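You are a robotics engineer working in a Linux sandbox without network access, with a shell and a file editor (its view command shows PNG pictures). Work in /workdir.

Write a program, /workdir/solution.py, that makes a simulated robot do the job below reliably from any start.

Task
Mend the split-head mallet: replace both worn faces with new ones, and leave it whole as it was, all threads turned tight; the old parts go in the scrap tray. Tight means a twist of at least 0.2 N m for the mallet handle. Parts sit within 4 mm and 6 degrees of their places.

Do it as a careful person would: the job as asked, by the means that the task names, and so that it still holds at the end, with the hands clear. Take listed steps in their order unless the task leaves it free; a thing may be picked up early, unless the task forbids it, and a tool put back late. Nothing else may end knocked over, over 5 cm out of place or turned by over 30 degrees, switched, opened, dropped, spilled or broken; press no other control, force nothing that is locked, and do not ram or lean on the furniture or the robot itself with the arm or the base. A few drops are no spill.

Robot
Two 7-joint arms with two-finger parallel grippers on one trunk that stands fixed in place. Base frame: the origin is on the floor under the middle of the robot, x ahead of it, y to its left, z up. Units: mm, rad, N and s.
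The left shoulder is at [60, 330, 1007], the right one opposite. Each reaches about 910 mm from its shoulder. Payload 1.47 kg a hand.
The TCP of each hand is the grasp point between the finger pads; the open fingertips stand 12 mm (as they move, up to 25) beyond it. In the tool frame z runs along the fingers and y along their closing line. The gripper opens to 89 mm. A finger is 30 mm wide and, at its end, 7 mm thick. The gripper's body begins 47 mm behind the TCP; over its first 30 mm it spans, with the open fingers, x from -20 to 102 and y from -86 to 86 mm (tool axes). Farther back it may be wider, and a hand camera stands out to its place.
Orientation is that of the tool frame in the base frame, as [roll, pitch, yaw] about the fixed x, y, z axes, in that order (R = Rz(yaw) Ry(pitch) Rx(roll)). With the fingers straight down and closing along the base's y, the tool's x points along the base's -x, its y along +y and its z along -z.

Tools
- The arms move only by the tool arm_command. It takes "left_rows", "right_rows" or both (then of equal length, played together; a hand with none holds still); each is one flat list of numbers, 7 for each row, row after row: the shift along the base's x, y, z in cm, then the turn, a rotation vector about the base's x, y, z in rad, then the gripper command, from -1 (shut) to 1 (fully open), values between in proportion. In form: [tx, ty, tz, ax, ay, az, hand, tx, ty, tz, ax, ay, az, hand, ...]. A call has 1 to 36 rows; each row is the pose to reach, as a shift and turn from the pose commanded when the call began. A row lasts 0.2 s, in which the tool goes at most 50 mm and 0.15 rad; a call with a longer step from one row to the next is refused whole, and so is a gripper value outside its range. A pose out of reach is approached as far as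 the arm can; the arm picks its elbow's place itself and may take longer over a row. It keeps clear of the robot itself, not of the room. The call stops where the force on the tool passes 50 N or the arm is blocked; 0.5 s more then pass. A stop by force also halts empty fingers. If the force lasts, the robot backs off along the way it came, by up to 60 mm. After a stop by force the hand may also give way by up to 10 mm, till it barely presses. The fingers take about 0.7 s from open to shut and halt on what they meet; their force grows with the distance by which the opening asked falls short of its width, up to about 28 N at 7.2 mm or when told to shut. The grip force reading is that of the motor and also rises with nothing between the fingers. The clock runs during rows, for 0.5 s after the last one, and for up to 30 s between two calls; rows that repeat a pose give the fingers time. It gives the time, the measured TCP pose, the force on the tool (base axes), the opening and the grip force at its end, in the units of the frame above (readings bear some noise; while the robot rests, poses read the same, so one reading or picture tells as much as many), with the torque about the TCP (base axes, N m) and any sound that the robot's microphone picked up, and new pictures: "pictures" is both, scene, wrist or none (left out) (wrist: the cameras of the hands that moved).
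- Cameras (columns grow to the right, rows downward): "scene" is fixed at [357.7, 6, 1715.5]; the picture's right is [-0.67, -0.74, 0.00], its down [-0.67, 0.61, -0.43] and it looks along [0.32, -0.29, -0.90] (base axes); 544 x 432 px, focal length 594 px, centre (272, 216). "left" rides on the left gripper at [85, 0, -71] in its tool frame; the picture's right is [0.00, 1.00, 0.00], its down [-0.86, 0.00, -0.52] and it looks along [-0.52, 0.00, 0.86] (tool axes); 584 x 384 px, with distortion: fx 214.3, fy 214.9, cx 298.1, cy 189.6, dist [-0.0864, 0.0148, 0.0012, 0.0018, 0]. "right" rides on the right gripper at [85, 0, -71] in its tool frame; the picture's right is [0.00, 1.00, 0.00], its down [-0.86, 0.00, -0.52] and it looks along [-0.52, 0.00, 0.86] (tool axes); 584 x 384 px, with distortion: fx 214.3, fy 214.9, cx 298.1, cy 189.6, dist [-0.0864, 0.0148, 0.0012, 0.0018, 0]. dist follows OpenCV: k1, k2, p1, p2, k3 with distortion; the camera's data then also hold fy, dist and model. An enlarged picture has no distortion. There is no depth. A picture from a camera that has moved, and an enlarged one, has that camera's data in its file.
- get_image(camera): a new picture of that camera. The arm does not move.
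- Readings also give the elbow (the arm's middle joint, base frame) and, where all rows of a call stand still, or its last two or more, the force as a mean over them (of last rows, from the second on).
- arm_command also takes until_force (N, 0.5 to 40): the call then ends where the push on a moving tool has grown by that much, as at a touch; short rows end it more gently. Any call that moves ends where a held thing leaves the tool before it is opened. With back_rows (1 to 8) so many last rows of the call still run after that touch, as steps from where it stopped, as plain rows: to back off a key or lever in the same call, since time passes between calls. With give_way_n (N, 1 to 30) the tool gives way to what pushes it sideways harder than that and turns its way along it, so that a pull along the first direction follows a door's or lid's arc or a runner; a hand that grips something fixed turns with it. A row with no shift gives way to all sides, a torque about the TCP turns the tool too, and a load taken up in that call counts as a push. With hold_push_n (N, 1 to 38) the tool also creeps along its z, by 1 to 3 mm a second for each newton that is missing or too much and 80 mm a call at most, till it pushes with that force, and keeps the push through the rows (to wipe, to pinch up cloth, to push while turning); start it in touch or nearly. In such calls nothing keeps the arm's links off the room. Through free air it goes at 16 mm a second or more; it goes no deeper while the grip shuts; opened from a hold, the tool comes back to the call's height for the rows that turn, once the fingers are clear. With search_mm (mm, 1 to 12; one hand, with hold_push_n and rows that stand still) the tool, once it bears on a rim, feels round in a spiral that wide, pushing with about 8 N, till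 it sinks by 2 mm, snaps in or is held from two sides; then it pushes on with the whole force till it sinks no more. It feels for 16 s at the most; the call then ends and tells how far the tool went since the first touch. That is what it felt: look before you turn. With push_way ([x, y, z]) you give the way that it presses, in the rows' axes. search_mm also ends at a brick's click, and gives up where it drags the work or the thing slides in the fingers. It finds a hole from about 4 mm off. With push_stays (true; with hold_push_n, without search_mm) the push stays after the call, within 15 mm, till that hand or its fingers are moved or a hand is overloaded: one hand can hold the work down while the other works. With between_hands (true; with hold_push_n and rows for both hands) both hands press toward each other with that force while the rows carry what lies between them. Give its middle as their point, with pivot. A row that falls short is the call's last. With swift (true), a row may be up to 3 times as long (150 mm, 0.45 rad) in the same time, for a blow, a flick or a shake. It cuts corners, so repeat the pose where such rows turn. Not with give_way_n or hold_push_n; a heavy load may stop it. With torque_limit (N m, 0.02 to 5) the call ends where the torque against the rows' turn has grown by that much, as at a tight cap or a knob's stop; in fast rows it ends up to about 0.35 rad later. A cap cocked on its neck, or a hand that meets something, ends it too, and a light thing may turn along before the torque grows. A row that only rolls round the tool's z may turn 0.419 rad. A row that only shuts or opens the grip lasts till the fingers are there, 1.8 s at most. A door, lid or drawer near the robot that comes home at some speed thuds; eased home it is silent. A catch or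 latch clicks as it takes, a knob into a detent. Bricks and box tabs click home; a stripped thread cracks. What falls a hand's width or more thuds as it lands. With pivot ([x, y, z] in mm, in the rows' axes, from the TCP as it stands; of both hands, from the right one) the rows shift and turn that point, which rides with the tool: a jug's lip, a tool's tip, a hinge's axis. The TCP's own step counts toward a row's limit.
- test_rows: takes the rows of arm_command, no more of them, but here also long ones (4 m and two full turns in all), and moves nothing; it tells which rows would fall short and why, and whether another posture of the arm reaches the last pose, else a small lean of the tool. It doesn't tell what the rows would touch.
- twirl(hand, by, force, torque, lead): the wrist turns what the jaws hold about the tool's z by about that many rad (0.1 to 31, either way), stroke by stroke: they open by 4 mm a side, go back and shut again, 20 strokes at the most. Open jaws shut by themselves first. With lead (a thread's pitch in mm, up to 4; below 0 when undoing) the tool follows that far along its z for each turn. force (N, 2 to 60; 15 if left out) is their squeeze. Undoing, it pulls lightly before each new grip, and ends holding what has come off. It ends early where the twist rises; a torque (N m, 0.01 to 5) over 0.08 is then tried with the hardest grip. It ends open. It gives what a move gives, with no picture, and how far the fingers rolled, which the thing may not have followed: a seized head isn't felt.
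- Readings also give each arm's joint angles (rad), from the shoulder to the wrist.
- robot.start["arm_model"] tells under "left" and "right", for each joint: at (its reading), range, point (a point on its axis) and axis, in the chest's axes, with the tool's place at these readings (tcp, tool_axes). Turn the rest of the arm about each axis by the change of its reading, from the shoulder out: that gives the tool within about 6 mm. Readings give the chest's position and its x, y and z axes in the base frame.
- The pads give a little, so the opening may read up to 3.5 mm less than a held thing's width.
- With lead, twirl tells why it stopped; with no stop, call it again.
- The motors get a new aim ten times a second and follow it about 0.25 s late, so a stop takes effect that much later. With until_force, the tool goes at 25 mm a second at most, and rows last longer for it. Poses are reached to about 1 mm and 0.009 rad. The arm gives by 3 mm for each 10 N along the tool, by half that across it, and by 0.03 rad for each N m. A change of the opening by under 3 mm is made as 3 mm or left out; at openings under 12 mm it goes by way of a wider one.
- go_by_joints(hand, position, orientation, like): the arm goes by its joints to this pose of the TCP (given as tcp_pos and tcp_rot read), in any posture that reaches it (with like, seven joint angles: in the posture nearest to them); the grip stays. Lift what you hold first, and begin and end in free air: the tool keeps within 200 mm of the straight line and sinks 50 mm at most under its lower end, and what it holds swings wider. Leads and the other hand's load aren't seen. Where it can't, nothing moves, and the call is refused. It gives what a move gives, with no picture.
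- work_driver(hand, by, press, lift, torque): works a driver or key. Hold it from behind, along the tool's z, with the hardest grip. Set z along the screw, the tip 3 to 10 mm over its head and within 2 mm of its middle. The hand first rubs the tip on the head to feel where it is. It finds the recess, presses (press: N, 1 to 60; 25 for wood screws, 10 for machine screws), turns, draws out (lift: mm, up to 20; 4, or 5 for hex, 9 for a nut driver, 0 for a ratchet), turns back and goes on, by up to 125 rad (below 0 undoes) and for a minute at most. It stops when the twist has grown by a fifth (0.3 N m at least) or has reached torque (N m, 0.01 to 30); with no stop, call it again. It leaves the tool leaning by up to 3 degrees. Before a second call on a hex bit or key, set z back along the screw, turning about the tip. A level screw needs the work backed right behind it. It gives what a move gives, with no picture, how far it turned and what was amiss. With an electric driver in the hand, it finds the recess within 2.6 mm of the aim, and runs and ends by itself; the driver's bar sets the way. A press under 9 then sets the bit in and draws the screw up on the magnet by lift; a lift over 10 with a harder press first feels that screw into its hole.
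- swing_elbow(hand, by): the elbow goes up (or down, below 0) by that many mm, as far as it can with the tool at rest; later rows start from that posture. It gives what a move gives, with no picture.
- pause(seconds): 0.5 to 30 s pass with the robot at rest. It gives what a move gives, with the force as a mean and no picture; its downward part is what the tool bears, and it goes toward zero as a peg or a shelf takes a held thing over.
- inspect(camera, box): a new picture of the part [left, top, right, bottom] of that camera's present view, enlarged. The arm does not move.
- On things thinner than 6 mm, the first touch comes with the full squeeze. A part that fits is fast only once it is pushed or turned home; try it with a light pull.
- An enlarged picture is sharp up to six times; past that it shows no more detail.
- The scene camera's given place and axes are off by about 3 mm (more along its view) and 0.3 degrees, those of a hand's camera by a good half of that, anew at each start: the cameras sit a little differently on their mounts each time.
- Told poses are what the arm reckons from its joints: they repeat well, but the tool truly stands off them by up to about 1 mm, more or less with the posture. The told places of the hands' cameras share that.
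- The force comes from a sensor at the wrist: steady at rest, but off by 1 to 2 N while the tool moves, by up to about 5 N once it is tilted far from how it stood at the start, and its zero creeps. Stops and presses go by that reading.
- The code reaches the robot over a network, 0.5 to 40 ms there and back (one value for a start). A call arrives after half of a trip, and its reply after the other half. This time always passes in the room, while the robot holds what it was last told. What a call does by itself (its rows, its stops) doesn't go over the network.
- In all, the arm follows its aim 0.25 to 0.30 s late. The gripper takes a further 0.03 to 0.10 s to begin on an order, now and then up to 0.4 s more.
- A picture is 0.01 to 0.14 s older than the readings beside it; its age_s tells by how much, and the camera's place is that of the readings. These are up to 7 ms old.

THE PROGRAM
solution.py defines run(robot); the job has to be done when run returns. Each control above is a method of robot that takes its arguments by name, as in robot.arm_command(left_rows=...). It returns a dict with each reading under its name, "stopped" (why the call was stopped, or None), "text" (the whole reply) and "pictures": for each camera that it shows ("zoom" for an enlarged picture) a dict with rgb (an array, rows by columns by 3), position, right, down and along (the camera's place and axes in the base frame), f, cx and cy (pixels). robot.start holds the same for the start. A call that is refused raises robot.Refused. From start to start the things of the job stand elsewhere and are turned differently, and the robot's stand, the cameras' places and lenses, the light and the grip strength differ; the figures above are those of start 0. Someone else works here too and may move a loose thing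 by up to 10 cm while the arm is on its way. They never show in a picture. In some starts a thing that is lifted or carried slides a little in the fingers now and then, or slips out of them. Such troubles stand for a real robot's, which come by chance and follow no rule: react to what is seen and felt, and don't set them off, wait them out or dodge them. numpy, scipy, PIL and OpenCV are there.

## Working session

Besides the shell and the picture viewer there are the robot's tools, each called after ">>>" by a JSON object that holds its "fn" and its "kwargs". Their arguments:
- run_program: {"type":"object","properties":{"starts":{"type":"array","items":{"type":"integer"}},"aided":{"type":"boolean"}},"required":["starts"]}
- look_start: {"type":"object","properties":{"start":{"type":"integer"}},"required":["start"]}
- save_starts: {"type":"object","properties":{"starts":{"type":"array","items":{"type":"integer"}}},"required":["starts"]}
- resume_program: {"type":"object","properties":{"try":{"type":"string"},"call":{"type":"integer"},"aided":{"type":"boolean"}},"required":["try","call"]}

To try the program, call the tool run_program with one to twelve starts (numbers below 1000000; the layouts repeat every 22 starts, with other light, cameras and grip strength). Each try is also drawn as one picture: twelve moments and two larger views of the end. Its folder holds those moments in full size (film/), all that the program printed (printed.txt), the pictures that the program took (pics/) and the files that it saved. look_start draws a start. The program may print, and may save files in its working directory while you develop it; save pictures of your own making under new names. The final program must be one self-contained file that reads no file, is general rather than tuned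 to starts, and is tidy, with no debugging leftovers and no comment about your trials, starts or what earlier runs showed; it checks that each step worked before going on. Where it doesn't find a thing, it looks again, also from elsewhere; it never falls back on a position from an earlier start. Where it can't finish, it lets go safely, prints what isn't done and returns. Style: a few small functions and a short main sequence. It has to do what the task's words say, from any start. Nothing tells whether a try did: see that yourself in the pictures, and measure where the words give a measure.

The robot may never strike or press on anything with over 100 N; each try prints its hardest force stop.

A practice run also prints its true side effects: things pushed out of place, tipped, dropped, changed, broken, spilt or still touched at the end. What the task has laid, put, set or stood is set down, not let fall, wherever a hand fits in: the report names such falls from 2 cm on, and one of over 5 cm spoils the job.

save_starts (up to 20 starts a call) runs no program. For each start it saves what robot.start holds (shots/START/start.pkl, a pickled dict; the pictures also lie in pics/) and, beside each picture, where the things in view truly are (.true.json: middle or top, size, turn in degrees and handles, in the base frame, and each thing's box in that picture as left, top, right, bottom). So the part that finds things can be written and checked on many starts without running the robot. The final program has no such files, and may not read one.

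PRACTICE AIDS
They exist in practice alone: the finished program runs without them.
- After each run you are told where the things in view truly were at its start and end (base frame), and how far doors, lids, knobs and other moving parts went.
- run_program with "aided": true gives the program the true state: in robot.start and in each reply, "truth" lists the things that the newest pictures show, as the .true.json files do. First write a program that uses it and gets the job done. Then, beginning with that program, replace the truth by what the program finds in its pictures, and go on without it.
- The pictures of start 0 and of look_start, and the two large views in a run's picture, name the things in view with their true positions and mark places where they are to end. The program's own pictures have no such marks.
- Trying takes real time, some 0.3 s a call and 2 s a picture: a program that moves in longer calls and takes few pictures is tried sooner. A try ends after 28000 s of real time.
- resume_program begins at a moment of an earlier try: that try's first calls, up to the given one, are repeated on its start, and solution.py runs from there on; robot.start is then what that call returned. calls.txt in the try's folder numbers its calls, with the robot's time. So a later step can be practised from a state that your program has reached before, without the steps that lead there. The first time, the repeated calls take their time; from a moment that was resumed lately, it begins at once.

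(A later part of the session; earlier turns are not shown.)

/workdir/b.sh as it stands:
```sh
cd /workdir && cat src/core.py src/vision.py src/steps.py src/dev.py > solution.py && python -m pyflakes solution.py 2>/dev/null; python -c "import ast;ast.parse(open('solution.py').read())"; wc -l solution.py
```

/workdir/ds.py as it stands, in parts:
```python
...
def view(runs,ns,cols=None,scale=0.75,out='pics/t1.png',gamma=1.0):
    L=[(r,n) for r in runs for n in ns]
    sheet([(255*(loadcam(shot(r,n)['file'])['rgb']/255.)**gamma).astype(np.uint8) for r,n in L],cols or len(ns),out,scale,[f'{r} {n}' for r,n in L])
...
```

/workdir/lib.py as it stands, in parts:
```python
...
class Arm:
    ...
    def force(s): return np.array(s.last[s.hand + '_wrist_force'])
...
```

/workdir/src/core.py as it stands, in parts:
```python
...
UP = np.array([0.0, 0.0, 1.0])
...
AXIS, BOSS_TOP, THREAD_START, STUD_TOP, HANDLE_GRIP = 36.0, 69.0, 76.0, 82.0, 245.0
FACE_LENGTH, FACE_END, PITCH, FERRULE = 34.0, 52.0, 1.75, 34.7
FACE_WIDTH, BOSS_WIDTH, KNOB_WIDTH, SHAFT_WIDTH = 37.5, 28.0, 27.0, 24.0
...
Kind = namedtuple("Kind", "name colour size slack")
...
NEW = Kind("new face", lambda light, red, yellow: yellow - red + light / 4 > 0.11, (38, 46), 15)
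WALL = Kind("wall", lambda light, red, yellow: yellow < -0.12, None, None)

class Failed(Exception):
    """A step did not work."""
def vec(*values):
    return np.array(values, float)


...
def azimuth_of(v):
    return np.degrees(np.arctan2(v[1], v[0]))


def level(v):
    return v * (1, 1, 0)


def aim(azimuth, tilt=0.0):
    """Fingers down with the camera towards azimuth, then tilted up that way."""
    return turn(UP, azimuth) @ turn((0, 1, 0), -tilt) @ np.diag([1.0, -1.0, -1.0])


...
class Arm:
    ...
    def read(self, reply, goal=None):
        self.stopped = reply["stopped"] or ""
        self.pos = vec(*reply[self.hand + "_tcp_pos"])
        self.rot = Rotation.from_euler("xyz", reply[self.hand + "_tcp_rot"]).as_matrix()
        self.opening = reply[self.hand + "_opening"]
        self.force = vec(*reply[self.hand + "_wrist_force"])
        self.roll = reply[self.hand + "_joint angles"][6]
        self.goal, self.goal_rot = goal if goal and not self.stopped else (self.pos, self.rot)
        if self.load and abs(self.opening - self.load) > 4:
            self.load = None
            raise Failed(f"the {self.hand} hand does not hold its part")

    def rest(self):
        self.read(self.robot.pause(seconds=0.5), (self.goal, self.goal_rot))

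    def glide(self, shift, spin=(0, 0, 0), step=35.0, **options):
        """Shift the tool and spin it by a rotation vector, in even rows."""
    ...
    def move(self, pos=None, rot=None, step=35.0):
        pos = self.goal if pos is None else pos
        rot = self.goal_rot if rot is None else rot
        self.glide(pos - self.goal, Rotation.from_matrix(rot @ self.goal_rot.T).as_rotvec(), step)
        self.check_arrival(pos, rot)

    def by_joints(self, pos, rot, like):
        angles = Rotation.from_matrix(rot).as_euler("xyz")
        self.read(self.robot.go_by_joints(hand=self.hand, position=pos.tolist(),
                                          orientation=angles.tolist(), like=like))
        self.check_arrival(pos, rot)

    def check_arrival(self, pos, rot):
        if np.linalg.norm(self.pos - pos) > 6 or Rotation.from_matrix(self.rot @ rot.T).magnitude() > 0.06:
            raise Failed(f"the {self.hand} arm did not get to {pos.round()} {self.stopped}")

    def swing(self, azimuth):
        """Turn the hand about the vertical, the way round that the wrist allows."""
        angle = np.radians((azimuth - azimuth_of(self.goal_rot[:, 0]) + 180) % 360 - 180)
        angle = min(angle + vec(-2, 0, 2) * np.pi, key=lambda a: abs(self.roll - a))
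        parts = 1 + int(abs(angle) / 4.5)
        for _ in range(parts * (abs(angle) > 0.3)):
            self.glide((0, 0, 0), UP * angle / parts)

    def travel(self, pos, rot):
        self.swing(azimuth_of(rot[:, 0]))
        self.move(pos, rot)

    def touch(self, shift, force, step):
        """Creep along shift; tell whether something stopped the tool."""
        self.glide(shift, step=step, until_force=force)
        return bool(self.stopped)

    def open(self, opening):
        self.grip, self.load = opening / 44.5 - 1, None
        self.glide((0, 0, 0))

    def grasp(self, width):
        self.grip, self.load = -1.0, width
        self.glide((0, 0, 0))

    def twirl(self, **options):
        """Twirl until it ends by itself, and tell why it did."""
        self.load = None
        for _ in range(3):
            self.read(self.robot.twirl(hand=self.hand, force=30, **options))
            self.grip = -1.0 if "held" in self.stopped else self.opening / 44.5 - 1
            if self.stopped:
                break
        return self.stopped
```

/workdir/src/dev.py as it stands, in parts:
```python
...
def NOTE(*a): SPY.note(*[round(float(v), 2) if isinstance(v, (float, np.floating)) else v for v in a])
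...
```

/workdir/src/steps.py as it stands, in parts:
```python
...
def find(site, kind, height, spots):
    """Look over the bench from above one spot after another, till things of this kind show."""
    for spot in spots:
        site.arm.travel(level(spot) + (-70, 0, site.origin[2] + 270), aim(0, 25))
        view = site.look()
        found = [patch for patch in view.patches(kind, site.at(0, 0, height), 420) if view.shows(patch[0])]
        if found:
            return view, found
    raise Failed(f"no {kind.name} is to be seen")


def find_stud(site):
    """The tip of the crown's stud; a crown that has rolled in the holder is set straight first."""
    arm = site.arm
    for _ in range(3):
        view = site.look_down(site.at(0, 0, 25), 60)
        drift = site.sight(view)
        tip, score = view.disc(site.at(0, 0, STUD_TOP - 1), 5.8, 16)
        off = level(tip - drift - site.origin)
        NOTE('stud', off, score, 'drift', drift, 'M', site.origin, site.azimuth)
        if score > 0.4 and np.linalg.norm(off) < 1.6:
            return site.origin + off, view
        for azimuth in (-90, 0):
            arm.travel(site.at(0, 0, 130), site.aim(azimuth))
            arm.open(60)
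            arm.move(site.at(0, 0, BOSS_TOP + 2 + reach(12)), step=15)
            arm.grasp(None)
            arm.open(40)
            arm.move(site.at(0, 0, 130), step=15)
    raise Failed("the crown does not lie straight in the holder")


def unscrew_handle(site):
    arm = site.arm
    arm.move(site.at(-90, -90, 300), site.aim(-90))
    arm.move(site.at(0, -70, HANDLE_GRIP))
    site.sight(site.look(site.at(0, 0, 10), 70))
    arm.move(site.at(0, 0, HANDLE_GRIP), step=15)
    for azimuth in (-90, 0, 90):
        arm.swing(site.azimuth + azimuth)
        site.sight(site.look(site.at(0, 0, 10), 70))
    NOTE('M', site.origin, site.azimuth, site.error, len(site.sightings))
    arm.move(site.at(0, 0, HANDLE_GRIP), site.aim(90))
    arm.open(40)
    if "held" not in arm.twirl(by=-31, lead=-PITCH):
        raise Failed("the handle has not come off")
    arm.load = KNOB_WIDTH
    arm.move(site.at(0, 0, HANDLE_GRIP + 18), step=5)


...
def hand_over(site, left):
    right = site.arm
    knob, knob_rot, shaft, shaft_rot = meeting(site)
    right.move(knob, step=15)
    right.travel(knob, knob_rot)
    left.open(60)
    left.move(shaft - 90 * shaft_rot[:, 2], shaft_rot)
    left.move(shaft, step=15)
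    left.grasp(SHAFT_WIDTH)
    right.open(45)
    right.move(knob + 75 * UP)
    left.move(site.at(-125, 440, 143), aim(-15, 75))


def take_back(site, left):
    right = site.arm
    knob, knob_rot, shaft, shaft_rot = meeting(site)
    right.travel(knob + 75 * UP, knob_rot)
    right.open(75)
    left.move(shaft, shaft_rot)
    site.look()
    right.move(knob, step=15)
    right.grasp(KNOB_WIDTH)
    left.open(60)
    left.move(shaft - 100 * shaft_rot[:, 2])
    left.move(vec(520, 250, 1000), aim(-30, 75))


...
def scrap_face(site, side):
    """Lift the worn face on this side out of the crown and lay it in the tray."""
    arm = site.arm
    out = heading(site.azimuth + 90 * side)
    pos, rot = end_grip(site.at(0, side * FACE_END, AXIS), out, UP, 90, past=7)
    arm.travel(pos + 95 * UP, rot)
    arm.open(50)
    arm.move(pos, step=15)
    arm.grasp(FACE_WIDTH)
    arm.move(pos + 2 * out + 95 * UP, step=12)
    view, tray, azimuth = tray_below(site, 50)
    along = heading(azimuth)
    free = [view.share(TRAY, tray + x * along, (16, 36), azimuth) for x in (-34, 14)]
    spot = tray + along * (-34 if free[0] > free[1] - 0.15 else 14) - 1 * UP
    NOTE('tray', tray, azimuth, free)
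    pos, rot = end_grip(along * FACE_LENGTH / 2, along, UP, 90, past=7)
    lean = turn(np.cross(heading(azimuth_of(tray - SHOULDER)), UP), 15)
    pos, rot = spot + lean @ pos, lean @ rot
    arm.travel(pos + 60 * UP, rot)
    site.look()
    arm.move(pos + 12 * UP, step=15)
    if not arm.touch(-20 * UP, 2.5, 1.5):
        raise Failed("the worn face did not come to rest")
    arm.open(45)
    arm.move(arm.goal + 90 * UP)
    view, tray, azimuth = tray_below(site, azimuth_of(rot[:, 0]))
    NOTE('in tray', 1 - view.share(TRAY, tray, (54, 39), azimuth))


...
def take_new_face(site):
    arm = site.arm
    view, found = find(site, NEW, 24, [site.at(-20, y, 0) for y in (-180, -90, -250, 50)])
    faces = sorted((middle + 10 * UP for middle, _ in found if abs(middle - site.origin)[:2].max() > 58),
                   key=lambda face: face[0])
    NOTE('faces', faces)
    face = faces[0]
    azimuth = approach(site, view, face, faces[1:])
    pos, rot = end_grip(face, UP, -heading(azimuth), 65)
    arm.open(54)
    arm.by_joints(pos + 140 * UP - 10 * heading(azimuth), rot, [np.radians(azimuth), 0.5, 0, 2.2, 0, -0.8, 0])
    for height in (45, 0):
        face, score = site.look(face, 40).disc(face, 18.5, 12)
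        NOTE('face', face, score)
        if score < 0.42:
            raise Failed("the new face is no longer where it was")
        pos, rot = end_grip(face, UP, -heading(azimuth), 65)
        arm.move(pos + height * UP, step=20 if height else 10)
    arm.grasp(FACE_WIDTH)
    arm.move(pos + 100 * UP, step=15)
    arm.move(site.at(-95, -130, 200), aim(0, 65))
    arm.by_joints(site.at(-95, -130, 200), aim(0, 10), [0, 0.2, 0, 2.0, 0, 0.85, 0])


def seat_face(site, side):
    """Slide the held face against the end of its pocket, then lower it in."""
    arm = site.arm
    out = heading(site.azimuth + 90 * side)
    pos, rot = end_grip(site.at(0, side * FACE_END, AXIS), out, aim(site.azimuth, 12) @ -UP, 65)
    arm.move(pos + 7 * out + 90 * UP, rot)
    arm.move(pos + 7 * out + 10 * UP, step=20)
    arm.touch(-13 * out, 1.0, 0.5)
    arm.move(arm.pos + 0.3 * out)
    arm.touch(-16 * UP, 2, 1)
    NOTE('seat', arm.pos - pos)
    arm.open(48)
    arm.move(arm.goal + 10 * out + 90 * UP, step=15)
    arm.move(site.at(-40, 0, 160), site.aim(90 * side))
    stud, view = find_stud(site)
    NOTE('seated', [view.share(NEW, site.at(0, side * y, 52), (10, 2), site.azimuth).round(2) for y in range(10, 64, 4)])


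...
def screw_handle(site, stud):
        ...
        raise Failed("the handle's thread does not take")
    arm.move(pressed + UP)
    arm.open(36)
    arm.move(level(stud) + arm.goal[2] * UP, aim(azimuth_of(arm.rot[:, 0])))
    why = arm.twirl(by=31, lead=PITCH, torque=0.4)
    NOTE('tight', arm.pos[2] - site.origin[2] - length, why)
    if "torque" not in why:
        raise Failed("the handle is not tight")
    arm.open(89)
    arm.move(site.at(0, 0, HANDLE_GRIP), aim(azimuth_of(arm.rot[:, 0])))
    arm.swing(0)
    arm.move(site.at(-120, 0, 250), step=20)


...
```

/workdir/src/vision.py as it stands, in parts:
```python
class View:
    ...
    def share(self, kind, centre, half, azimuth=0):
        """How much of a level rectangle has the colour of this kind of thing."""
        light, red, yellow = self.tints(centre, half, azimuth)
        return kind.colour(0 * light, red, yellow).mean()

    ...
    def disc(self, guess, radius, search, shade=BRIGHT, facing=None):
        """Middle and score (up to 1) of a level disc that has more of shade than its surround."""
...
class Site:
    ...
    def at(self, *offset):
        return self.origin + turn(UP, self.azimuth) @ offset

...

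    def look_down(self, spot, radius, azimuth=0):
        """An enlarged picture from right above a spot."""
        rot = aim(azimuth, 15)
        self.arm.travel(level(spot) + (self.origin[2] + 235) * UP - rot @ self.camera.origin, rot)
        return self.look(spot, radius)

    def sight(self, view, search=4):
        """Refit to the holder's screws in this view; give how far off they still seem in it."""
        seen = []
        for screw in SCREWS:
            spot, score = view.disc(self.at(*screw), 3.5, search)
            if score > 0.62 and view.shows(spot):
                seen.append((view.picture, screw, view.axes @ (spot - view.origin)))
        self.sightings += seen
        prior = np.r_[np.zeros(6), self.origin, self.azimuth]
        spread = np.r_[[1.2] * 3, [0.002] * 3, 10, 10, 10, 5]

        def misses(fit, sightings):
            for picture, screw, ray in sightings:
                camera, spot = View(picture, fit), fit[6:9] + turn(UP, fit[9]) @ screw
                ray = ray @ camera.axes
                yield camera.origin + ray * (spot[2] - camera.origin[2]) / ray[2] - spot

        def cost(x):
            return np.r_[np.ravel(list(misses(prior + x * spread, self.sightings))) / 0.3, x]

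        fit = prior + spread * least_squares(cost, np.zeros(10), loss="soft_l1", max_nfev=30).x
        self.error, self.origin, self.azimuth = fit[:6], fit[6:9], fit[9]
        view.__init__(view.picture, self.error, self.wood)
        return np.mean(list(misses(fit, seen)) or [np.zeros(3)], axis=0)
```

View /workdir/pics/t1.png

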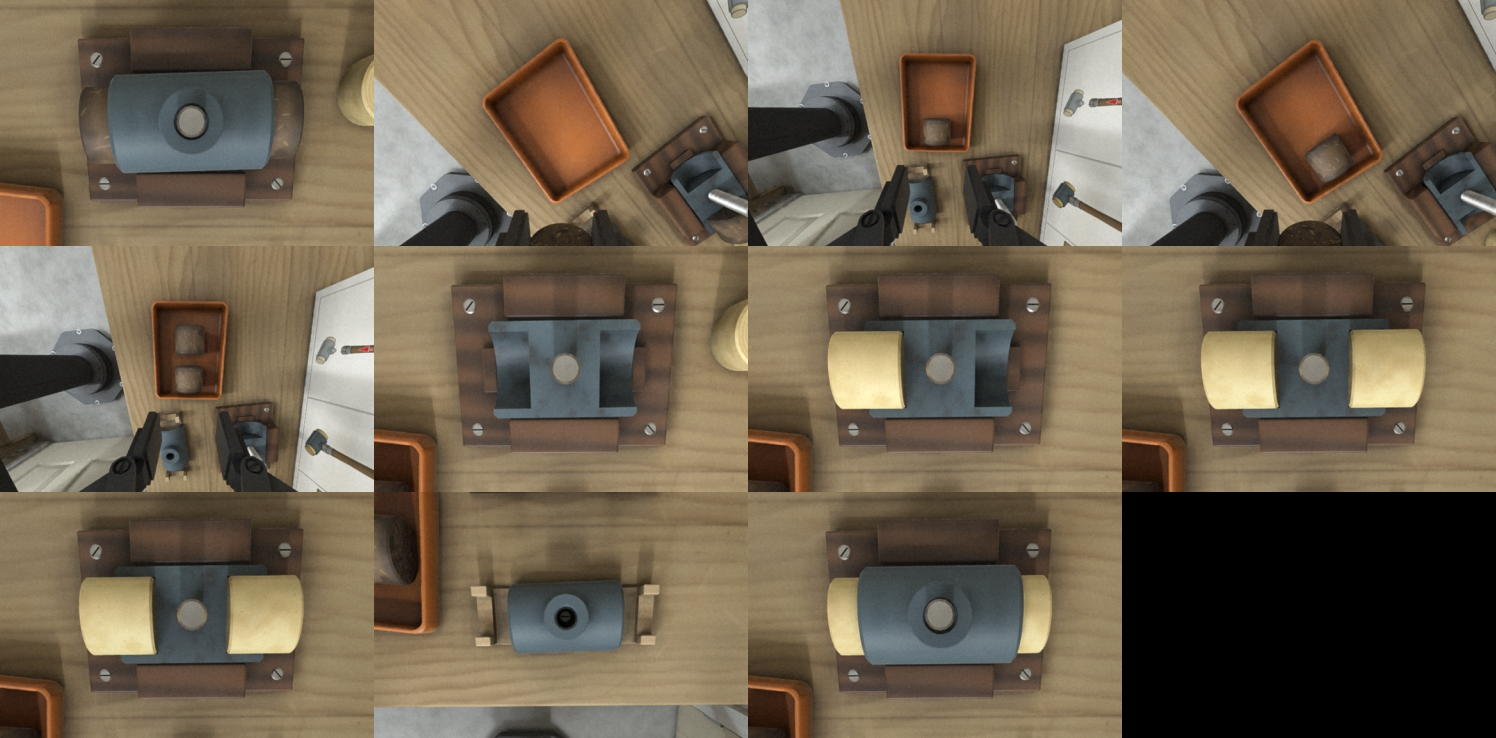

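```bash
cd /workdir && python - <<'E'
def sub(f,a,b):
    s=open(f).read(); assert a in s,(f,a); open(f,'w').write(s.replace(a,b))
c,v,s='src/core.py','src/vision.py','src/steps.py'
sub(c,'''        self.goal, self.goal_rot = goal if goal and not self.stopped else (self.pos, self.rot)
''','''        self.goal, self.goal_rot = goal if goal and not self.stopped and self.near(*goal) else (self.pos, self.rot)
''')
sub(c,'''    def rest(self):''','''    def near(self, pos, rot):
        return np.linalg.norm(self.pos - pos) < 4 and Rotation.from_matrix(self.rot @ rot.T).magnitude() < 0.04

    def rest(self):''')
sub(c,'''        self.glide(pos - self.goal, Rotation.from_matrix(rot @ self.goal_rot.T).as_rotvec(), step)
        self.check_arrival(pos, rot)
''','''        for _ in range(2):
            self.glide(pos - self.goal, Rotation.from_matrix(rot @ self.goal_rot.T).as_rotvec(), step)
            if self.near(pos, rot):
                return
            if self.stopped:
                break
        raise Failed(f"the {self.hand} arm did not get to {pos.round()} {self.stopped}")
''')
sub(c,'''        self.check_arrival(pos, rot)

    def check_arrival(self, pos, rot):
        if np.linalg.norm(self.pos - pos) > 6 or Rotation.from_matrix(self.rot @ rot.T).magnitude() > 0.06:
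            raise Failed(f"the {self.hand} arm did not get to {pos.round()} {self.stopped}")

    def swing(self, azimuth):
        """Turn the hand about the vertical, the way round that the wrist allows."""
        angle = np.radians((azimuth - azimuth_of(self.goal_rot[:, 0]) + 180) % 360 - 180)
        angle = min(angle + vec(-2, 0, 2) * np.pi, key=lambda a: abs(self.roll - a))
        parts = 1 + int(abs(angle) / 4.5)
        for _ in range(parts * (abs(angle) > 0.3)):
            self.glide((0, 0, 0), UP * angle / parts)

    def travel(self, pos, rot):
        self.swing(azimuth_of(rot[:, 0]))
        self.move(pos, rot)
''','''        if not self.near(pos, rot):
            self.move(pos, rot)

    def way_round(self, azimuth):
        """The turn about the vertical (rad) to this azimuth that the wrist has room for."""
        angle = np.radians((azimuth - azimuth_of(self.goal_rot[:, 0]) + 180) % 360 - 180)
        return min(angle + vec(-2, 0, 2) * np.pi, key=lambda a: abs(self.roll - a))

    def swing(self, azimuth):
        angle = self.way_round(azimuth)
        parts = 1 + int(abs(angle) / 4.5)
        for _ in range(parts):
            self.glide((0, 0, 0), UP * angle / parts)
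''')
sub(c,'''        """Twirl until it ends by itself, and tell why it did."""
        self.load = None
        for _ in range(3):
            self.read(self.robot.twirl(hand=self.hand, force=30, **options))
            self.grip = -1.0 if "held" in self.stopped else self.opening / 44.5 - 1
            if self.stopped:
                break
        return self.stopped
''','''        """Twirl what is between the fingers; tell how far they rolled (rad)."""
        self.load = None
        reply = self.robot.twirl(hand=self.hand, force=30, **options)
        self.read(reply)
        self.grip = -1.0 if "held" in self.stopped else self.opening / 44.5 - 1
        return abs(reply["fingers rolled"])
''')
sub(c,'''WALL = Kind(''','''SEATED = Kind("seated face", lambda light, red, yellow: yellow - red > 0.015, None, None)
WALL = Kind(''')
sub(v,'''    def look_down(self''','''    def travel(self, pos, rot):
        """Go to a pose above the work; a wide turn of the hand is made where the arm has room."""
        arm, azimuth = self.arm, azimuth_of(rot[:, 0])
        if abs(arm.way_round(azimuth)) > 2:
            arm.move(self.at(-70, 0, 160), aim(azimuth_of(arm.rot[:, 0])))
            arm.swing(azimuth)
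        arm.move(pos, rot)

    def look_down(self''')
sub(v,"self.arm.travel(","self.travel(")
sub(v,"np.r_[[1.2] * 3, [0.002] * 3, 10","np.r_[[1.8] * 3, [0.0025] * 3, 10")
sub(v,'loss="soft_l1", max_nfev=30','loss="soft_l1", f_scale=2, max_nfev=30')
t=open(s).read()
t=t.replace("site.arm.travel(","site.travel(").replace("arm.travel(","site.travel(")
t=t.replace('''    right.travel(knob, knob_rot)''','''    right.swing(50)
    right.move(knob, knob_rot)''').replace("right.travel(knob + 75","site.travel(knob + 75")
open(s,'w').write(t)
sub(s,'''    for azimuth in (-90, 0, 90):''','''    for azimuth in (-90, 0, 90, 180):''')
sub(s,'''    arm.move(site.at(0, 0, HANDLE_GRIP), site.aim(90))
    arm.open(40)
    if "held" not in arm.twirl(by=-31, lead=-PITCH):
        raise Failed("the handle has not come off")
    arm.load = KNOB_WIDTH
    arm.move(site.at(0, 0, HANDLE_GRIP + 18), step=5)
''','''    arm.move(site.at(0, 0, HANDLE_GRIP), site.aim(180))
    arm.open(40)
    remaining = 2 * np.pi * (THREAD_START - BOSS_TOP) / PITCH + 1.5
    for _ in range(6):
        remaining -= arm.twirl(by=-max(remaining, 3), lead=-PITCH)
        if remaining < 0.5 or arm.stopped:
            down = arm.goal
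            arm.grasp(KNOB_WIDTH)
            arm.move(down + 18 * UP, step=4)
            arm.rest()
            NOTE('off?', remaining, arm.force)
            if arm.force[2] > -4.5:
                return
            arm.move(down, step=4)
    raise Failed("the handle has not come off")
''')
sub(s,"view.disc(site.at(0, 0, STUD_TOP - 1), 5.8, 16)","view.disc(site.at(0, 0, STUD_TOP - 1), 5.8, 16, (1, 0, 0))")
sub(s,'''    NOTE('seated', [view.share(NEW, site.at(0, side * y, 52), (10, 2), site.azimuth).round(2) for y in range(10, 64, 4)])''',
'''    NOTE('seated', *[view.share(SEATED, site.at(0, side * y, 52), half, site.azimuth) for y, half in ((20, (10, 6)), (36, (15, 12)))])''')
a=open(s).read(); i=a.index("    for _ in range(3):\n        arm.glide(-1.3"); j=a.index("    arm.open(89)")
a=a[:i]+'''    for _ in range(3):
        before = arm.pos[2]
        arm.glide(-1.3 * UP, -4.6 * UP)
        arm.touch(-3 * UP, 3, 1)
        NOTE('sunk', before - arm.pos[2])
        if arm.pos[2] < before - 0.5:
            break
        arm.glide(1.5 * UP, 4.6 * UP)
        arm.touch(-5 * UP, 3, 1)
    arm.open(36)
    arm.move(level(stud) + arm.goal[2] * UP, aim(azimuth_of(arm.rot[:, 0])))
    for _ in range(3):
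        rolled = arm.twirl(by=31, lead=PITCH, torque=0.4)
        NOTE('tight', rolled, arm.pos[2] - site.origin[2] - length, arm.stopped)
        if arm.stopped:
            break
    if "torque" not in arm.stopped:
        raise Failed("the handle is not tight")
'''+a[j:]
a=a.replace("NOTE('tray', tray, azimuth, free)","NOTE('tray', tray, azimuth, *free)").replace("NOTE('faces', faces)","NOTE('faces', *faces)")
open(s,'w').write(a)
E
sh b.sh
```

```text
701 solution.py
```

>>> {"fn": "run_program", "kwargs": {"starts": [44,46,49,51,52,54,55,57,59,60], "aided": true}}

```text
start 44: the program ran to its end; ended at 202 s after 54 calls; force stops 0; side effects: sm handle is still touched; picture: runs/018_start44/film.png
truly, at the start (base frame, mm): new face middle [646.0, -349.0, 757.0], turned 94.0 degrees; new face middle [729.0, -348.0, 757.0], turned -165.0 degrees; mallet jaw middle [705.0, -230.0, 793.0], turned -90.0 degrees; mallet handle middle [705.0, -230.0, 917.0], turned -90.0 degrees; worn face middle [705.0, -195.0, 776.0], turned -177.0 degrees; worn face middle [705.0, -265.0, 776.0], turned -165.0 degrees; scrap top [671.0, -41.0, 744.0], turned -63.0 degrees
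truly, at the end (base frame, mm): new face middle [646.0, -349.0, 757.0], turned 94.0 degrees; new face middle [729.0, -348.0, 757.0], turned -165.0 degrees; mallet jaw middle [583.0, -232.0, 760.0], turned -99.0 degrees; mallet handle middle [589.0, 207.0, 934.0], turned -16.0 degrees; worn face middle [704.0, -195.0, 776.0], turned -179.0 degrees; worn face middle [706.0, -266.0, 776.0], turned -179.0 degrees; scrap top [671.0, -41.0, 744.0], turned -63.0 degrees; mallet crown middle [705.0, -230.0, 787.0], turned -89.0 degrees; nail set middle [684.0, 116.0, 756.0], turned -90.0 degrees; green curved claw hammer middle [690.0, 214.0, 751.0], turned -90.0 degrees; scrap tray middle [671.0, -41.0, 753.0], turned -63.0 degrees; mallet leaflet middle [839.0, -193.0, 890.0], turned -89.0 degrees; yellow tack hammer middle [678.0, 348.0, 748.0], turned -90.0 degrees; hammer peg middle [622.0, 461.0, 782.0], turned -90.0 degrees; hammer peg middle [664.0, 461.0, 782.0], turned -90.0 degrees; hammer peg middle [706.0, 461.0, 782.0], turned -90.0 degrees
FAILED the right hand does not hold its part

start 46: the program ran to its end; ended at 547 s after 208 calls; force stops 0; side effects: none; picture: runs/018_start46/film.png
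truly, at the start (base frame, mm): new face middle [622.0, -335.0, 757.0], turned 52.0 degrees; new face middle [742.0, -412.0, 757.0], turned -75.0 degrees; mallet jaw middle [705.0, -230.0, 793.0], turned -90.0 degrees; mallet handle middle [705.0, -230.0, 917.0], turned -90.0 degrees; worn face middle [705.0, -195.0, 776.0], turned -177.0 degrees; worn face middle [705.0, -265.0, 776.0], turned -165.0 degrees; scrap top [678.0, -79.0, 744.0], turned -95.0 degrees
truly, at the end (base frame, mm): new face middle [705.0, -194.0, 775.0], turned 179.0 degrees; new face middle [704.0, -265.0, 775.0], turned 179.0 degrees; mallet jaw middle [705.0, -230.0, 792.0], turned -91.0 degrees; mallet handle middle [705.0, -230.0, 916.0], turned -22.0 degrees; worn face middle [674.0, -111.0, 763.0], turned -4.0 degrees; worn face middle [680.0, -63.0, 763.0], turned -4.0 degrees; scrap top [678.0, -79.0, 744.0], turned -95.0 degrees; mallet crown middle [704.0, -230.0, 787.0], turned -91.0 degrees; mallet leaflet middle [831.0, -252.0, 890.0], turned -90.0 degrees; scrap tray middle [678.0, -79.0, 753.0], turned -95.0 degrees; hammer peg middle [622.0, 461.0, 782.0], turned -90.0 degrees; nail set middle [684.0, 116.0, 756.0], turned -90.0 degrees; hammer peg middle [664.0, 461.0, 782.0], turned -90.0 degrees; green curved claw hammer middle [690.0, 214.0, 751.0], turned -90.0 degrees; yellow tack hammer middle [678.0, 348.0, 748.0], turned -90.0 degrees; hammer peg middle [622.0, 509.0, 782.0], turned -90.0 degrees

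start 49: the program ran to its end; ended at 247 s after 77 calls; force stops 0; side effects: sm handle is still touched; picture: runs/018_start49/film.png
truly, at the start (base frame, mm): new face middle [700.0, -354.0, 757.0], turned 141.0 degrees; new face middle [663.0, -238.0, 757.0], turned 57.0 degrees; mallet jaw middle [705.0, -130.0, 793.0], turned -90.0 degrees; mallet handle middle [705.0, -130.0, 917.0], turned -90.0 degrees; worn face middle [705.0, -95.0, 776.0], turned -177.0 degrees; worn face middle [705.0, -165.0, 776.0], turned -165.0 degrees; scrap top [646.0, 59.0, 744.0], turned -50.0 degrees
truly, at the end (base frame, mm): new face middle [700.0, -354.0, 757.0], turned 141.0 degrees; new face middle [663.0, -238.0, 757.0], turned 57.0 degrees; mallet jaw middle [582.0, -129.0, 760.0], turned -84.0 degrees; mallet handle middle [589.0, 309.0, 932.0], turned -15.0 degrees; worn face middle [687.0, 47.0, 763.0], turned -140.0 degrees; worn face middle [705.0, -166.0, 776.0], turned -180.0 degrees; scrap top [646.0, 59.0, 744.0], turned -50.0 degrees; scrap tray middle [646.0, 59.0, 753.0], turned -50.0 degrees; mallet crown middle [706.0, -130.0, 787.0], turned -90.0 degrees; nail set middle [684.0, 216.0, 756.0], turned -90.0 degrees; green curved claw hammer middle [690.0, 314.0, 751.0], turned -90.0 degrees; yellow tack hammer middle [678.0, 448.0, 748.0], turned -90.0 degrees; mallet leaflet middle [842.0, -201.0, 890.0], turned -89.0 degrees; hammer peg middle [622.0, 561.0, 782.0], turned -90.0 degrees; hammer peg middle [664.0, 561.0, 782.0], turned -90.0 degrees; hammer peg middle [706.0, 561.0, 782.0], turned -90.0 degrees
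FAILED the right arm did not get to [687.  10. 883.]

start 51: the program ran to its end; ended at 556 s after 209 calls; force stops 0; side effects: none; picture: runs/018_start51/film.png
truly, at the start (base frame, mm): new face middle [732.0, -486.0, 757.0], turned 169.0 degrees; new face middle [580.0, -334.0, 757.0], turned 67.0 degrees; mallet jaw middle [705.0, -230.0, 793.0], turned -90.0 degrees; mallet handle middle [705.0, -230.0, 917.0], turned -90.0 degrees; worn face middle [705.0, -195.0, 776.0], turned -177.0 degrees; worn face middle [705.0, -265.0, 776.0], turned -165.0 degrees; scrap top [642.0, -47.0, 744.0], turned -64.0 degrees
truly, at the end (base frame, mm): new face middle [705.0, -194.0, 775.0], turned 180.0 degrees; new face middle [705.0, -266.0, 775.0], turned -1.0 degrees; mallet jaw middle [705.0, -231.0, 792.0], turned -90.0 degrees; mallet handle middle [705.0, -230.0, 916.0], turned -66.0 degrees; worn face middle [658.0, -79.0, 763.0], turned 28.0 degrees; worn face middle [635.0, -32.0, 763.0], turned 26.0 degrees; scrap top [642.0, -47.0, 744.0], turned -64.0 degrees; mallet crown middle [705.0, -230.0, 787.0], turned -91.0 degrees; mallet leaflet middle [839.0, -255.0, 890.0], turned -89.0 degrees; scrap tray middle [642.0, -47.0, 753.0], turned -64.0 degrees; hammer peg middle [622.0, 461.0, 782.0], turned -90.0 degrees; nail set middle [684.0, 116.0, 756.0], turned -90.0 degrees; hammer peg middle [664.0, 461.0, 782.0], turned -90.0 degrees; green curved claw hammer middle [690.0, 214.0, 751.0], turned -90.0 degrees; yellow tack hammer middle [678.0, 348.0, 748.0], turned -90.0 degrees; hammer peg middle [622.0, 509.0, 782.0], turned -90.0 degrees

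start 52: the program ran to its end; ended at 531 s after 207 calls; force stops 0; side effects: none; picture: runs/018_start52/film.png
truly, at the start (base frame, mm): new face middle [819.0, -444.0, 757.0], turned 74.0 degrees; new face middle [635.0, -255.0, 757.0], turned 111.0 degrees; mallet jaw middle [705.0, -130.0, 793.0], turned -90.0 degrees; mallet handle middle [705.0, -130.0, 917.0], turned -90.0 degrees; worn face middle [705.0, -95.0, 776.0], turned -177.0 degrees; worn face middle [705.0, -165.0, 776.0], turned -165.0 degrees; scrap top [635.0, 68.0, 744.0], turned -110.0 degrees
truly, at the end (base frame, mm): new face middle [704.0, -165.0, 775.0], turned -2.0 degrees; new face middle [706.0, -95.0, 776.0], turned 178.0 degrees; mallet jaw middle [705.0, -130.0, 793.0], turned -92.0 degrees; mallet handle middle [705.0, -130.0, 917.0], turned 14.0 degrees; worn face middle [625.0, 40.0, 763.0], turned -19.0 degrees; worn face middle [642.0, 83.0, 763.0], turned -19.0 degrees; scrap top [635.0, 68.0, 744.0], turned -110.0 degrees; mallet crown middle [705.0, -130.0, 787.0], turned -92.0 degrees; mallet leaflet middle [845.0, -160.0, 890.0], turned -90.0 degrees; nail set middle [684.0, 216.0, 756.0], turned -90.0 degrees; scrap tray middle [635.0, 68.0, 753.0], turned -110.0 degrees; green curved claw hammer middle [690.0, 314.0, 751.0], turned -90.0 degrees; yellow tack hammer middle [678.0, 448.0, 748.0], turned -90.0 degrees; hammer peg middle [622.0, 561.0, 782.0], turned -90.0 degrees; hammer peg middle [664.0, 561.0, 782.0], turned -90.0 degrees; hammer peg middle [706.0, 561.0, 782.0], turned -90.0 degrees

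start 54: the program ran to its end; ended at 338 s after 141 calls; force stops 0; side effects: sm handle is still touched; picture: runs/018_start54/film.png
truly, at the start (base frame, mm): new face middle [714.0, -282.0, 757.0], turned 149.0 degrees; new face middle [831.0, -386.0, 757.0], turned -103.0 degrees; mallet jaw middle [705.0, -130.0, 793.0], turned -90.0 degrees; mallet handle middle [705.0, -130.0, 917.0], turned -90.0 degrees; worn face middle [705.0, -95.0, 776.0], turned -177.0 degrees; worn face middle [705.0, -165.0, 776.0], turned -165.0 degrees; scrap top [670.0, 94.0, 744.0], turned -92.0 degrees
truly, at the end (base frame, mm): new face middle [705.0, -95.0, 776.0], turned 180.0 degrees; new face middle [831.0, -386.0, 757.0], turned -103.0 degrees; mallet jaw middle [582.0, -130.0, 760.0], turned -88.0 degrees; mallet handle middle [590.0, 309.0, 933.0], turned -16.0 degrees; worn face middle [670.0, 61.0, 763.0], turned -1.0 degrees; worn face middle [671.0, 109.0, 763.0], turned 0.0 degrees; scrap top [670.0, 94.0, 744.0], turned -92.0 degrees; nail set middle [684.0, 216.0, 756.0], turned -90.0 degrees; green curved claw hammer middle [690.0, 314.0, 751.0], turned -90.0 degrees; yellow tack hammer middle [678.0, 448.0, 748.0], turned -90.0 degrees; mallet leaflet middle [840.0, -120.0, 890.0], turned -88.0 degrees; hammer peg middle [622.0, 561.0, 782.0], turned -90.0 degrees; scrap tray middle [670.0, 94.0, 753.0], turned -92.0 degrees; mallet crown middle [705.0, -130.0, 787.0], turned -90.0 degrees; hammer peg middle [664.0, 561.0, 782.0], turned -90.0 degrees; hammer peg middle [706.0, 561.0, 782.0], turned -90.0 degrees
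FAILED the right arm did not get to [ 819. -385.  784.]

start 55: the program ran to its end; ended at 219 s after 65 calls; force stops 0; side effects: sm handle is still touched; picture: runs/018_start55/film.png
truly, at the start (base frame, mm): new face middle [622.0, -314.0, 757.0], turned -37.0 degrees; new face middle [705.0, -342.0, 757.0], turned 0.0 degrees; mallet jaw middle [705.0, -180.0, 793.0], turned -90.0 degrees; mallet handle middle [705.0, -180.0, 917.0], turned -90.0 degrees; worn face middle [705.0, -145.0, 776.0], turned -177.0 degrees; worn face middle [705.0, -215.0, 776.0], turned -165.0 degrees; scrap top [697.0, -6.0, 744.0], turned -109.0 degrees; scrap tray middle [697.0, -6.0, 753.0], turned -109.0 degrees; nail set middle [684.0, 166.0, 756.0], turned -90.0 degrees
truly, at the end (base frame, mm): new face middle [622.0, -314.0, 757.0], turned -37.0 degrees; new face middle [705.0, -342.0, 757.0], turned 0.0 degrees; mallet jaw middle [582.0, -180.0, 760.0], turned -88.0 degrees; mallet handle middle [590.0, 259.0, 936.0], turned -15.0 degrees; worn face middle [704.0, -143.0, 783.0], turned 68.0 degrees; worn face middle [706.0, -216.0, 776.0], turned -179.0 degrees; scrap top [697.0, -6.0, 744.0], turned -109.0 degrees; mallet crown middle [705.0, -180.0, 787.0], turned -89.0 degrees; mallet leaflet middle [833.0, -186.0, 890.0], turned -90.0 degrees; scrap tray middle [697.0, -6.0, 753.0], turned -109.0 degrees; nail set middle [684.0, 166.0, 756.0], turned -90.0 degrees; green curved claw hammer middle [690.0, 264.0, 751.0], turned -90.0 degrees; yellow tack hammer middle [678.0, 398.0, 748.0], turned -90.0 degrees; hammer peg middle [622.0, 511.0, 782.0], turned -90.0 degrees; hammer peg middle [664.0, 511.0, 782.0], turned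 -90.0 degrees; hammer peg middle [706.0, 511.0, 782.0], turned -90.0 degrees
FAILED the right hand does not hold its part

start 57: the program ran to its end; ended at 554 s after 207 calls; force stops 0; side effects: none; picture: runs/018_start57/film.png
truly, at the start (base frame, mm): new face middle [623.0, -238.0, 757.0], turned 17.0 degrees; new face middle [671.0, -319.0, 757.0], turned 19.0 degrees; mallet jaw middle [705.0, -130.0, 793.0], turned -90.0 degrees; mallet handle middle [705.0, -130.0, 917.0], turned -90.0 degrees; worn face middle [705.0, -95.0, 776.0], turned -177.0 degrees; worn face middle [705.0, -165.0, 776.0], turned -165.0 degrees; scrap top [665.0, 19.0, 744.0], turned -75.0 degrees
truly, at the end (base frame, mm): new face middle [706.0, -95.0, 776.0], turned -1.0 degrees; new face middle [705.0, -166.0, 776.0], turned -1.0 degrees; mallet jaw middle [705.0, -130.0, 792.0], turned -91.0 degrees; mallet handle middle [702.0, -130.0, 916.0], turned -59.0 degrees; worn face middle [676.0, -12.0, 763.0], turned 16.0 degrees; worn face middle [663.0, 33.0, 763.0], turned 16.0 degrees; scrap top [665.0, 19.0, 744.0], turned -75.0 degrees; mallet crown middle [705.0, -130.0, 787.0], turned -91.0 degrees; mallet leaflet middle [844.0, -91.0, 890.0], turned -90.0 degrees; scrap tray middle [665.0, 19.0, 753.0], turned -75.0 degrees; nail set middle [684.0, 216.0, 756.0], turned -90.0 degrees; green curved claw hammer middle [690.0, 314.0, 751.0], turned -90.0 degrees; yellow tack hammer middle [678.0, 448.0, 748.0], turned -90.0 degrees; hammer peg middle [622.0, 561.0, 782.0], turned -90.0 degrees; hammer peg middle [664.0, 561.0, 782.0], turned -90.0 degrees; hammer peg middle [706.0, 561.0, 782.0], turned -90.0 degrees

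start 59: the program ran to its end; ended at 169 s after 35 calls; force stops 0; side effects: sm handle is still touched; picture: runs/018_start59/film.png
truly, at the start (base frame, mm): new face middle [803.0, -429.0, 757.0], turned 45.0 degrees; new face middle [663.0, -405.0, 757.0], turned -19.0 degrees; mallet jaw middle [705.0, -130.0, 793.0], turned -90.0 degrees; mallet handle middle [705.0, -130.0, 917.0], turned -90.0 degrees; worn face middle [705.0, -95.0, 776.0], turned -177.0 degrees; worn face middle [705.0, -165.0, 776.0], turned -165.0 degrees; scrap top [608.0, 60.0, 744.0], turned -90.0 degrees
truly, at the end (base frame, mm): new face middle [803.0, -429.0, 757.0], turned 45.0 degrees; new face middle [663.0, -405.0, 757.0], turned -19.0 degrees; mallet jaw middle [705.0, -130.0, 793.0], turned -89.0 degrees; mallet handle middle [705.0, -131.0, 939.0], turned -5.0 degrees; worn face middle [704.0, -95.0, 776.0], turned 1.0 degrees; worn face middle [706.0, -165.0, 776.0], turned 1.0 degrees; scrap top [608.0, 60.0, 744.0], turned -90.0 degrees; mallet leaflet middle [843.0, -173.0, 890.0], turned -90.0 degrees; mallet crown middle [705.0, -130.0, 787.0], turned -89.0 degrees; nail set middle [684.0, 216.0, 756.0], turned -90.0 degrees; scrap tray middle [608.0, 60.0, 753.0], turned -90.0 degrees; green curved claw hammer middle [690.0, 314.0, 751.0], turned -90.0 degrees; yellow tack hammer middle [678.0, 448.0, 748.0], turned -90.0 degrees; hammer peg middle [622.0, 561.0, 782.0], turned -90.0 degrees; hammer peg middle [664.0, 561.0, 782.0], turned -90.0 degrees; hammer peg middle [706.0, 561.0, 782.0], turned -90.0 degrees
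FAILED the right arm did not get to [ 708. -129. 1016.]

start 60: the program ran to its end; ended at 545 s after 205 calls; force stops 0; side effects: none; picture: runs/018_start60/film.png
truly, at the start (base frame, mm): new face middle [835.0, -383.0, 757.0], turned 126.0 degrees; new face middle [759.0, -368.0, 757.0], turned -4.0 degrees; mallet jaw middle [705.0, -130.0, 793.0], turned -90.0 degrees; mallet handle middle [705.0, -130.0, 917.0], turned -90.0 degrees; worn face middle [705.0, -95.0, 776.0], turned -177.0 degrees; worn face middle [705.0, -165.0, 776.0], turned -165.0 degrees; scrap top [660.0, 47.0, 744.0], turned -11.0 degrees
truly, at the end (base frame, mm): new face middle [706.0, -165.0, 775.0], turned 2.0 degrees; new face middle [704.0, -94.0, 775.0], turned 2.0 degrees; mallet jaw middle [705.0, -130.0, 792.0], turned -88.0 degrees; mallet handle middle [705.0, -130.0, 916.0], turned -62.0 degrees; worn face middle [630.0, 53.0, 763.0], turned 78.0 degrees; worn face middle [678.0, 41.0, 763.0], turned 78.0 degrees; scrap top [660.0, 47.0, 744.0], turned -11.0 degrees; mallet crown middle [705.0, -130.0, 787.0], turned -88.0 degrees; mallet leaflet middle [848.0, -122.0, 890.0], turned -90.0 degrees; nail set middle [684.0, 216.0, 756.0], turned -90.0 degrees; scrap tray middle [660.0, 47.0, 753.0], turned -11.0 degrees; green curved claw hammer middle [690.0, 314.0, 751.0], turned -90.0 degrees; yellow tack hammer middle [678.0, 448.0, 748.0], turned -90.0 degrees; hammer peg middle [622.0, 561.0, 782.0], turned -90.0 degrees; hammer peg middle [664.0, 561.0, 782.0], turned -90.0 degrees; hammer peg middle [706.0, 561.0, 782.0], turned -90.0 degrees
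```

```bash
cd /workdir; cat > tl.sh <<'E'
# tl.sh run nlines : the calls before the failure
sed '/# FAILED/q' runs/$1/log.txt | tail -$2 | sed 's/run>//; s/, /,/g' | cut -c1-${3:-170}
grep -A1 "# FAILED" runs/$1/log.txt | tail -1 | cut -c1-220
E
for s in 44 55; do echo == $s; sh tl.sh 018_start$s 12; done; for s in 49 54 59; do echo == $s; sh tl.sh 018_start$s 6; done
```

```text
== 44
42 189s l hand_over>move [580.7,209.4,880.6] az-15 F [0.8,-0.4,0.1] o 23.7 q [-0.1,0.6,0.3,2.6,-0.1,-1.3,-0.2] 
43 191s r park_jaw>find_stud>look_down>travel>move [641.6,-230.9,883.0] az0 F [-0.7,-0.1,0.2] o 45.6 q [0.1,0.3,0.1,2.0,-0.1,0.6,0.3] 
44 192s r park_jaw>find_stud>look_down>look>rest [641.3,-231.0,882.9] az0 F [-0.7,-0.1,0.2] o 45.6 q [0.1,0.3,0.1,2.0,-0.1,0.6,0.3] 
45 inspect r find_stud>look_down>look jaw[705,-230,793]/-88/1 handle[589,207,934]/-16/10 worn face[704,-195,776]/-179/90 worn face[706,-266,776]/-179/90
# stud [ 0.21 -0.15  0.  ] 0.94 drift [0.05 0.06 0.  ] M [ 705.17 -230.91  738.41] -0.08
46 195s r park_jaw>travel>move [705.3,-230.5,877.1] az-90 F [-0.6,-0.3,0.2] o 45.6 q [0.3,0.7,-0.2,1.3,0.1,1.2,1.7] 
47 196s r park_jaw>open [705.1,-230.5,876.8] az-90 F [-0.6,-0.2,0.1] o 45.6 q [0.3,0.7,-0.2,1.3,0.1,1.2,1.7] 
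48 198s r park_jaw>move [705.7,-230.9,821.9] az-90 F [-0.5,-0.1,0.1] o 45.6 q [0.3,0.8,-0.2,1.3,0.1,1.0,1.6] 
49 199s r park_jaw>grasp [704.9,-231.0,821.7] az-90 F [-0.4,-0.1,0.4] o 28.0 q [0.3,0.8,-0.2,1.3,0.1,1.0,1.6] 
50 201s r park_jaw>move [705.1,-230.8,876.6] az-90 F [-0.6,-0.2,-2.4] o 28.0 q [0.3,0.7,-0.2,1.3,0.1,1.2,1.7] 
51 202s r park_jaw>move [581.7,-231.0,876.5] az-90 F [-0.4,-0.1,0.2] o 0.0 q [0.4,0.3,-0.2,1.9,0.1,0.9,1.7] ng left the tool; the commanded pose is now the measured one
# FAILED the right hand does not hold its part
52 get_image r run jaw[583, -232, 760]/-99/1
== 55
53 203s r park_jaw>touch [582.1,-179.2,790.2] az-90 F [0.2,0.3,-2.7] o 28.1 q [0.4,0.5,-0.2,1.9,0.1,0.7,1.8] ose now lies on the row's line,as far along as the tool got
# park [-122.4    -0.54  -32.99]
54 204s r park_jaw>open [582.3,-179.2,790.4] az-90 F [0.1,0.3,0.0] o 44.4 q [0.4,0.5,-0.2,1.9,0.1,0.7,1.8] 
55 205s r park_jaw>move [580.5,-178.8,878.2] az-90 F [-0.1,0.3,-0.3] o 44.4 q [0.5,0.3,-0.2,1.9,0.1,0.9,1.8] 
56 206s r scrap_face>travel>move [634.2,-178.7,900.3] az-90 F [-0.1,0.2,-0.4] o 44.4 q [0.4,0.5,-0.2,1.6,0.1,1.1,1.8] 
57 212s r scrap_face>travel>swing [634.3,-178.8,900.6] az90 F [0.2,-0.2,-0.4] o 44.4 q [0.0,0.5,0.3,1.6,-0.2,1.1,-1.2] 
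58 213s r scrap_face>travel>move [704.5,-124.4,887.7] az90 F [0.4,0.4,-0.1] o 44.4 q [0.2,0.8,0.3,1.1,-0.2,1.3,-1.2] 
59 214s r scrap_face>open [704.1,-123.6,888.8] az90 F [0.0,0.0,-0.2] o 49.6 q [0.2,0.8,0.3,1.1,-0.2,1.3,-1.2] 
60 216s r scrap_face>move [704.1,-124.1,793.2] az90 F [-0.5,0.1,-0.1] o 49.6 q [0.2,0.9,0.3,1.2,-0.2,1.1,-1.1] 
61 217s r scrap_face>grasp [704.2,-124.2,793.7] az90 F [0.0,0.3,-0.2] o 38.0 q [0.1,0.9,0.3,1.2,-0.2,1.1,-1.1] 
62 219s r scrap_face>move [703.7,-122.7,841.0] az90 F [0.2,0.2,-0.4] o 0.0 q [0.1,0.9,0.3,1.1,-0.2,1.2,-1.1] ng left the tool; the commanded pose is now the measured one
# FAILED the right hand does not hold its part
63 get_image r run jaw[582, -180, 760]/-88/0 worn face[704, -143, 783]/68/124
== 49
70 243s r scrap_face>touch [653.5,44.8,777.7] az130 F [0.1,0.1,0.0] o 37.6 q [0.3,0.9,0.4,1.4,-0.5,0.6,-1.5] ose now lies on the row's line,as far along as the tool got
71 244s r scrap_face>open [653.4,44.7,777.6] az130 F [-0.2,0.1,-0.2] o 45.1 q [0.3,0.9,0.4,1.4,-0.5,0.6,-1.5] 
72 245s r scrap_face>move [653.5,45.0,867.4] az130 F [-0.3,-0.1,-0.1] o 45.1 q [0.2,0.8,0.4,1.4,-0.4,0.8,-1.5] 
73 247s r scrap_face>tray_below>look_down>travel>move [681.3,13.7,880.2] az130 F [-0.3,-0.2,0.0] o 45.1 q [0.3,1.3,0.5,0.4,-0.2,1.6,-1.8] 
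74 247s r scrap_face>tray_below>look_down>travel>move [681.2,14.0,880.8] az130 F [-0.2,0.0,0.2] o 45.1 q [0.3,1.2,0.5,0.4,-0.2,1.6,-1.8] 
# FAILED the right arm did not get to [687.  10. 883.] 
75 get_image r run worn face[687, 47, 763]/-140/90
== 54
135 335s r take_new_face>look>rest [818.3,-384.9,828.7] az-4 F [-0.6,-0.1,-0.5] o 54.2 q [-0.1,1.0,0.0,1.7,0.0,-0.6,-0.0] 
136 inspect r take_new_face>look
# face [ 830.75 -385.78  771.76] 0.8
137 337s r take_new_face>move [819.7,-380.8,787.0] az-4 F [-0.7,-0.1,-0.6] o 54.2 q [-0.1,1.1,0.0,1.6,0.0,-0.7,-0.0] 
138 338s r take_new_face>move [820.9,-380.9,786.1] az-4 F [-0.7,-0.1,-0.5] o 54.2 q [-0.1,1.1,0.0,1.6,0.0,-0.7,-0.0] 
# FAILED the right arm did not get to [ 819. -385.  784.] 
139 get_image r run handle[590, 309, 933]/-16/10
== 59
28 108s r unscrew_handle>twirl [707.1,-129.7,990.7] az179 F [-0.5,0.0,-0.3] o 40.5 q [0.2,0.9,0.4,0.6,-0.3,1.6,-2.7] 
29 166s r unscrew_handle>twirl [707.8,-129.1,998.1] az85 F [-0.4,0.4,-1.5] o 26.9 q [0.3,1.0,0.2,0.5,-0.1,1.7,-1.1] it has come off its thread and is still held
30 167s r unscrew_handle>grasp [707.8,-129.2,998.2] az85 F [-0.3,0.3,-1.5] o 26.9 q [0.3,1.0,0.2,0.5,-0.1,1.7,-1.1] 
31 168s r unscrew_handle>move [706.3,-130.0,1004.9] az85 F [-0.3,0.2,-1.4] o 26.9 q [0.3,1.0,0.2,0.5,-0.1,1.7,-1.1] 
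32 169s r unscrew_handle>move [706.2,-130.2,1007.8] az85 F [-0.3,0.4,-1.3] o 26.9 q [0.3,1.0,0.1,0.4,-0.1,1.7,-1.2] 
# FAILED the right arm did not get to [ 708. -129. 1016.] 
33 get_image r run handle[705, -131, 939]/-5/0 worn face[704, -95, 776]/1/90 worn face[706, -165, 776]/1/90
```

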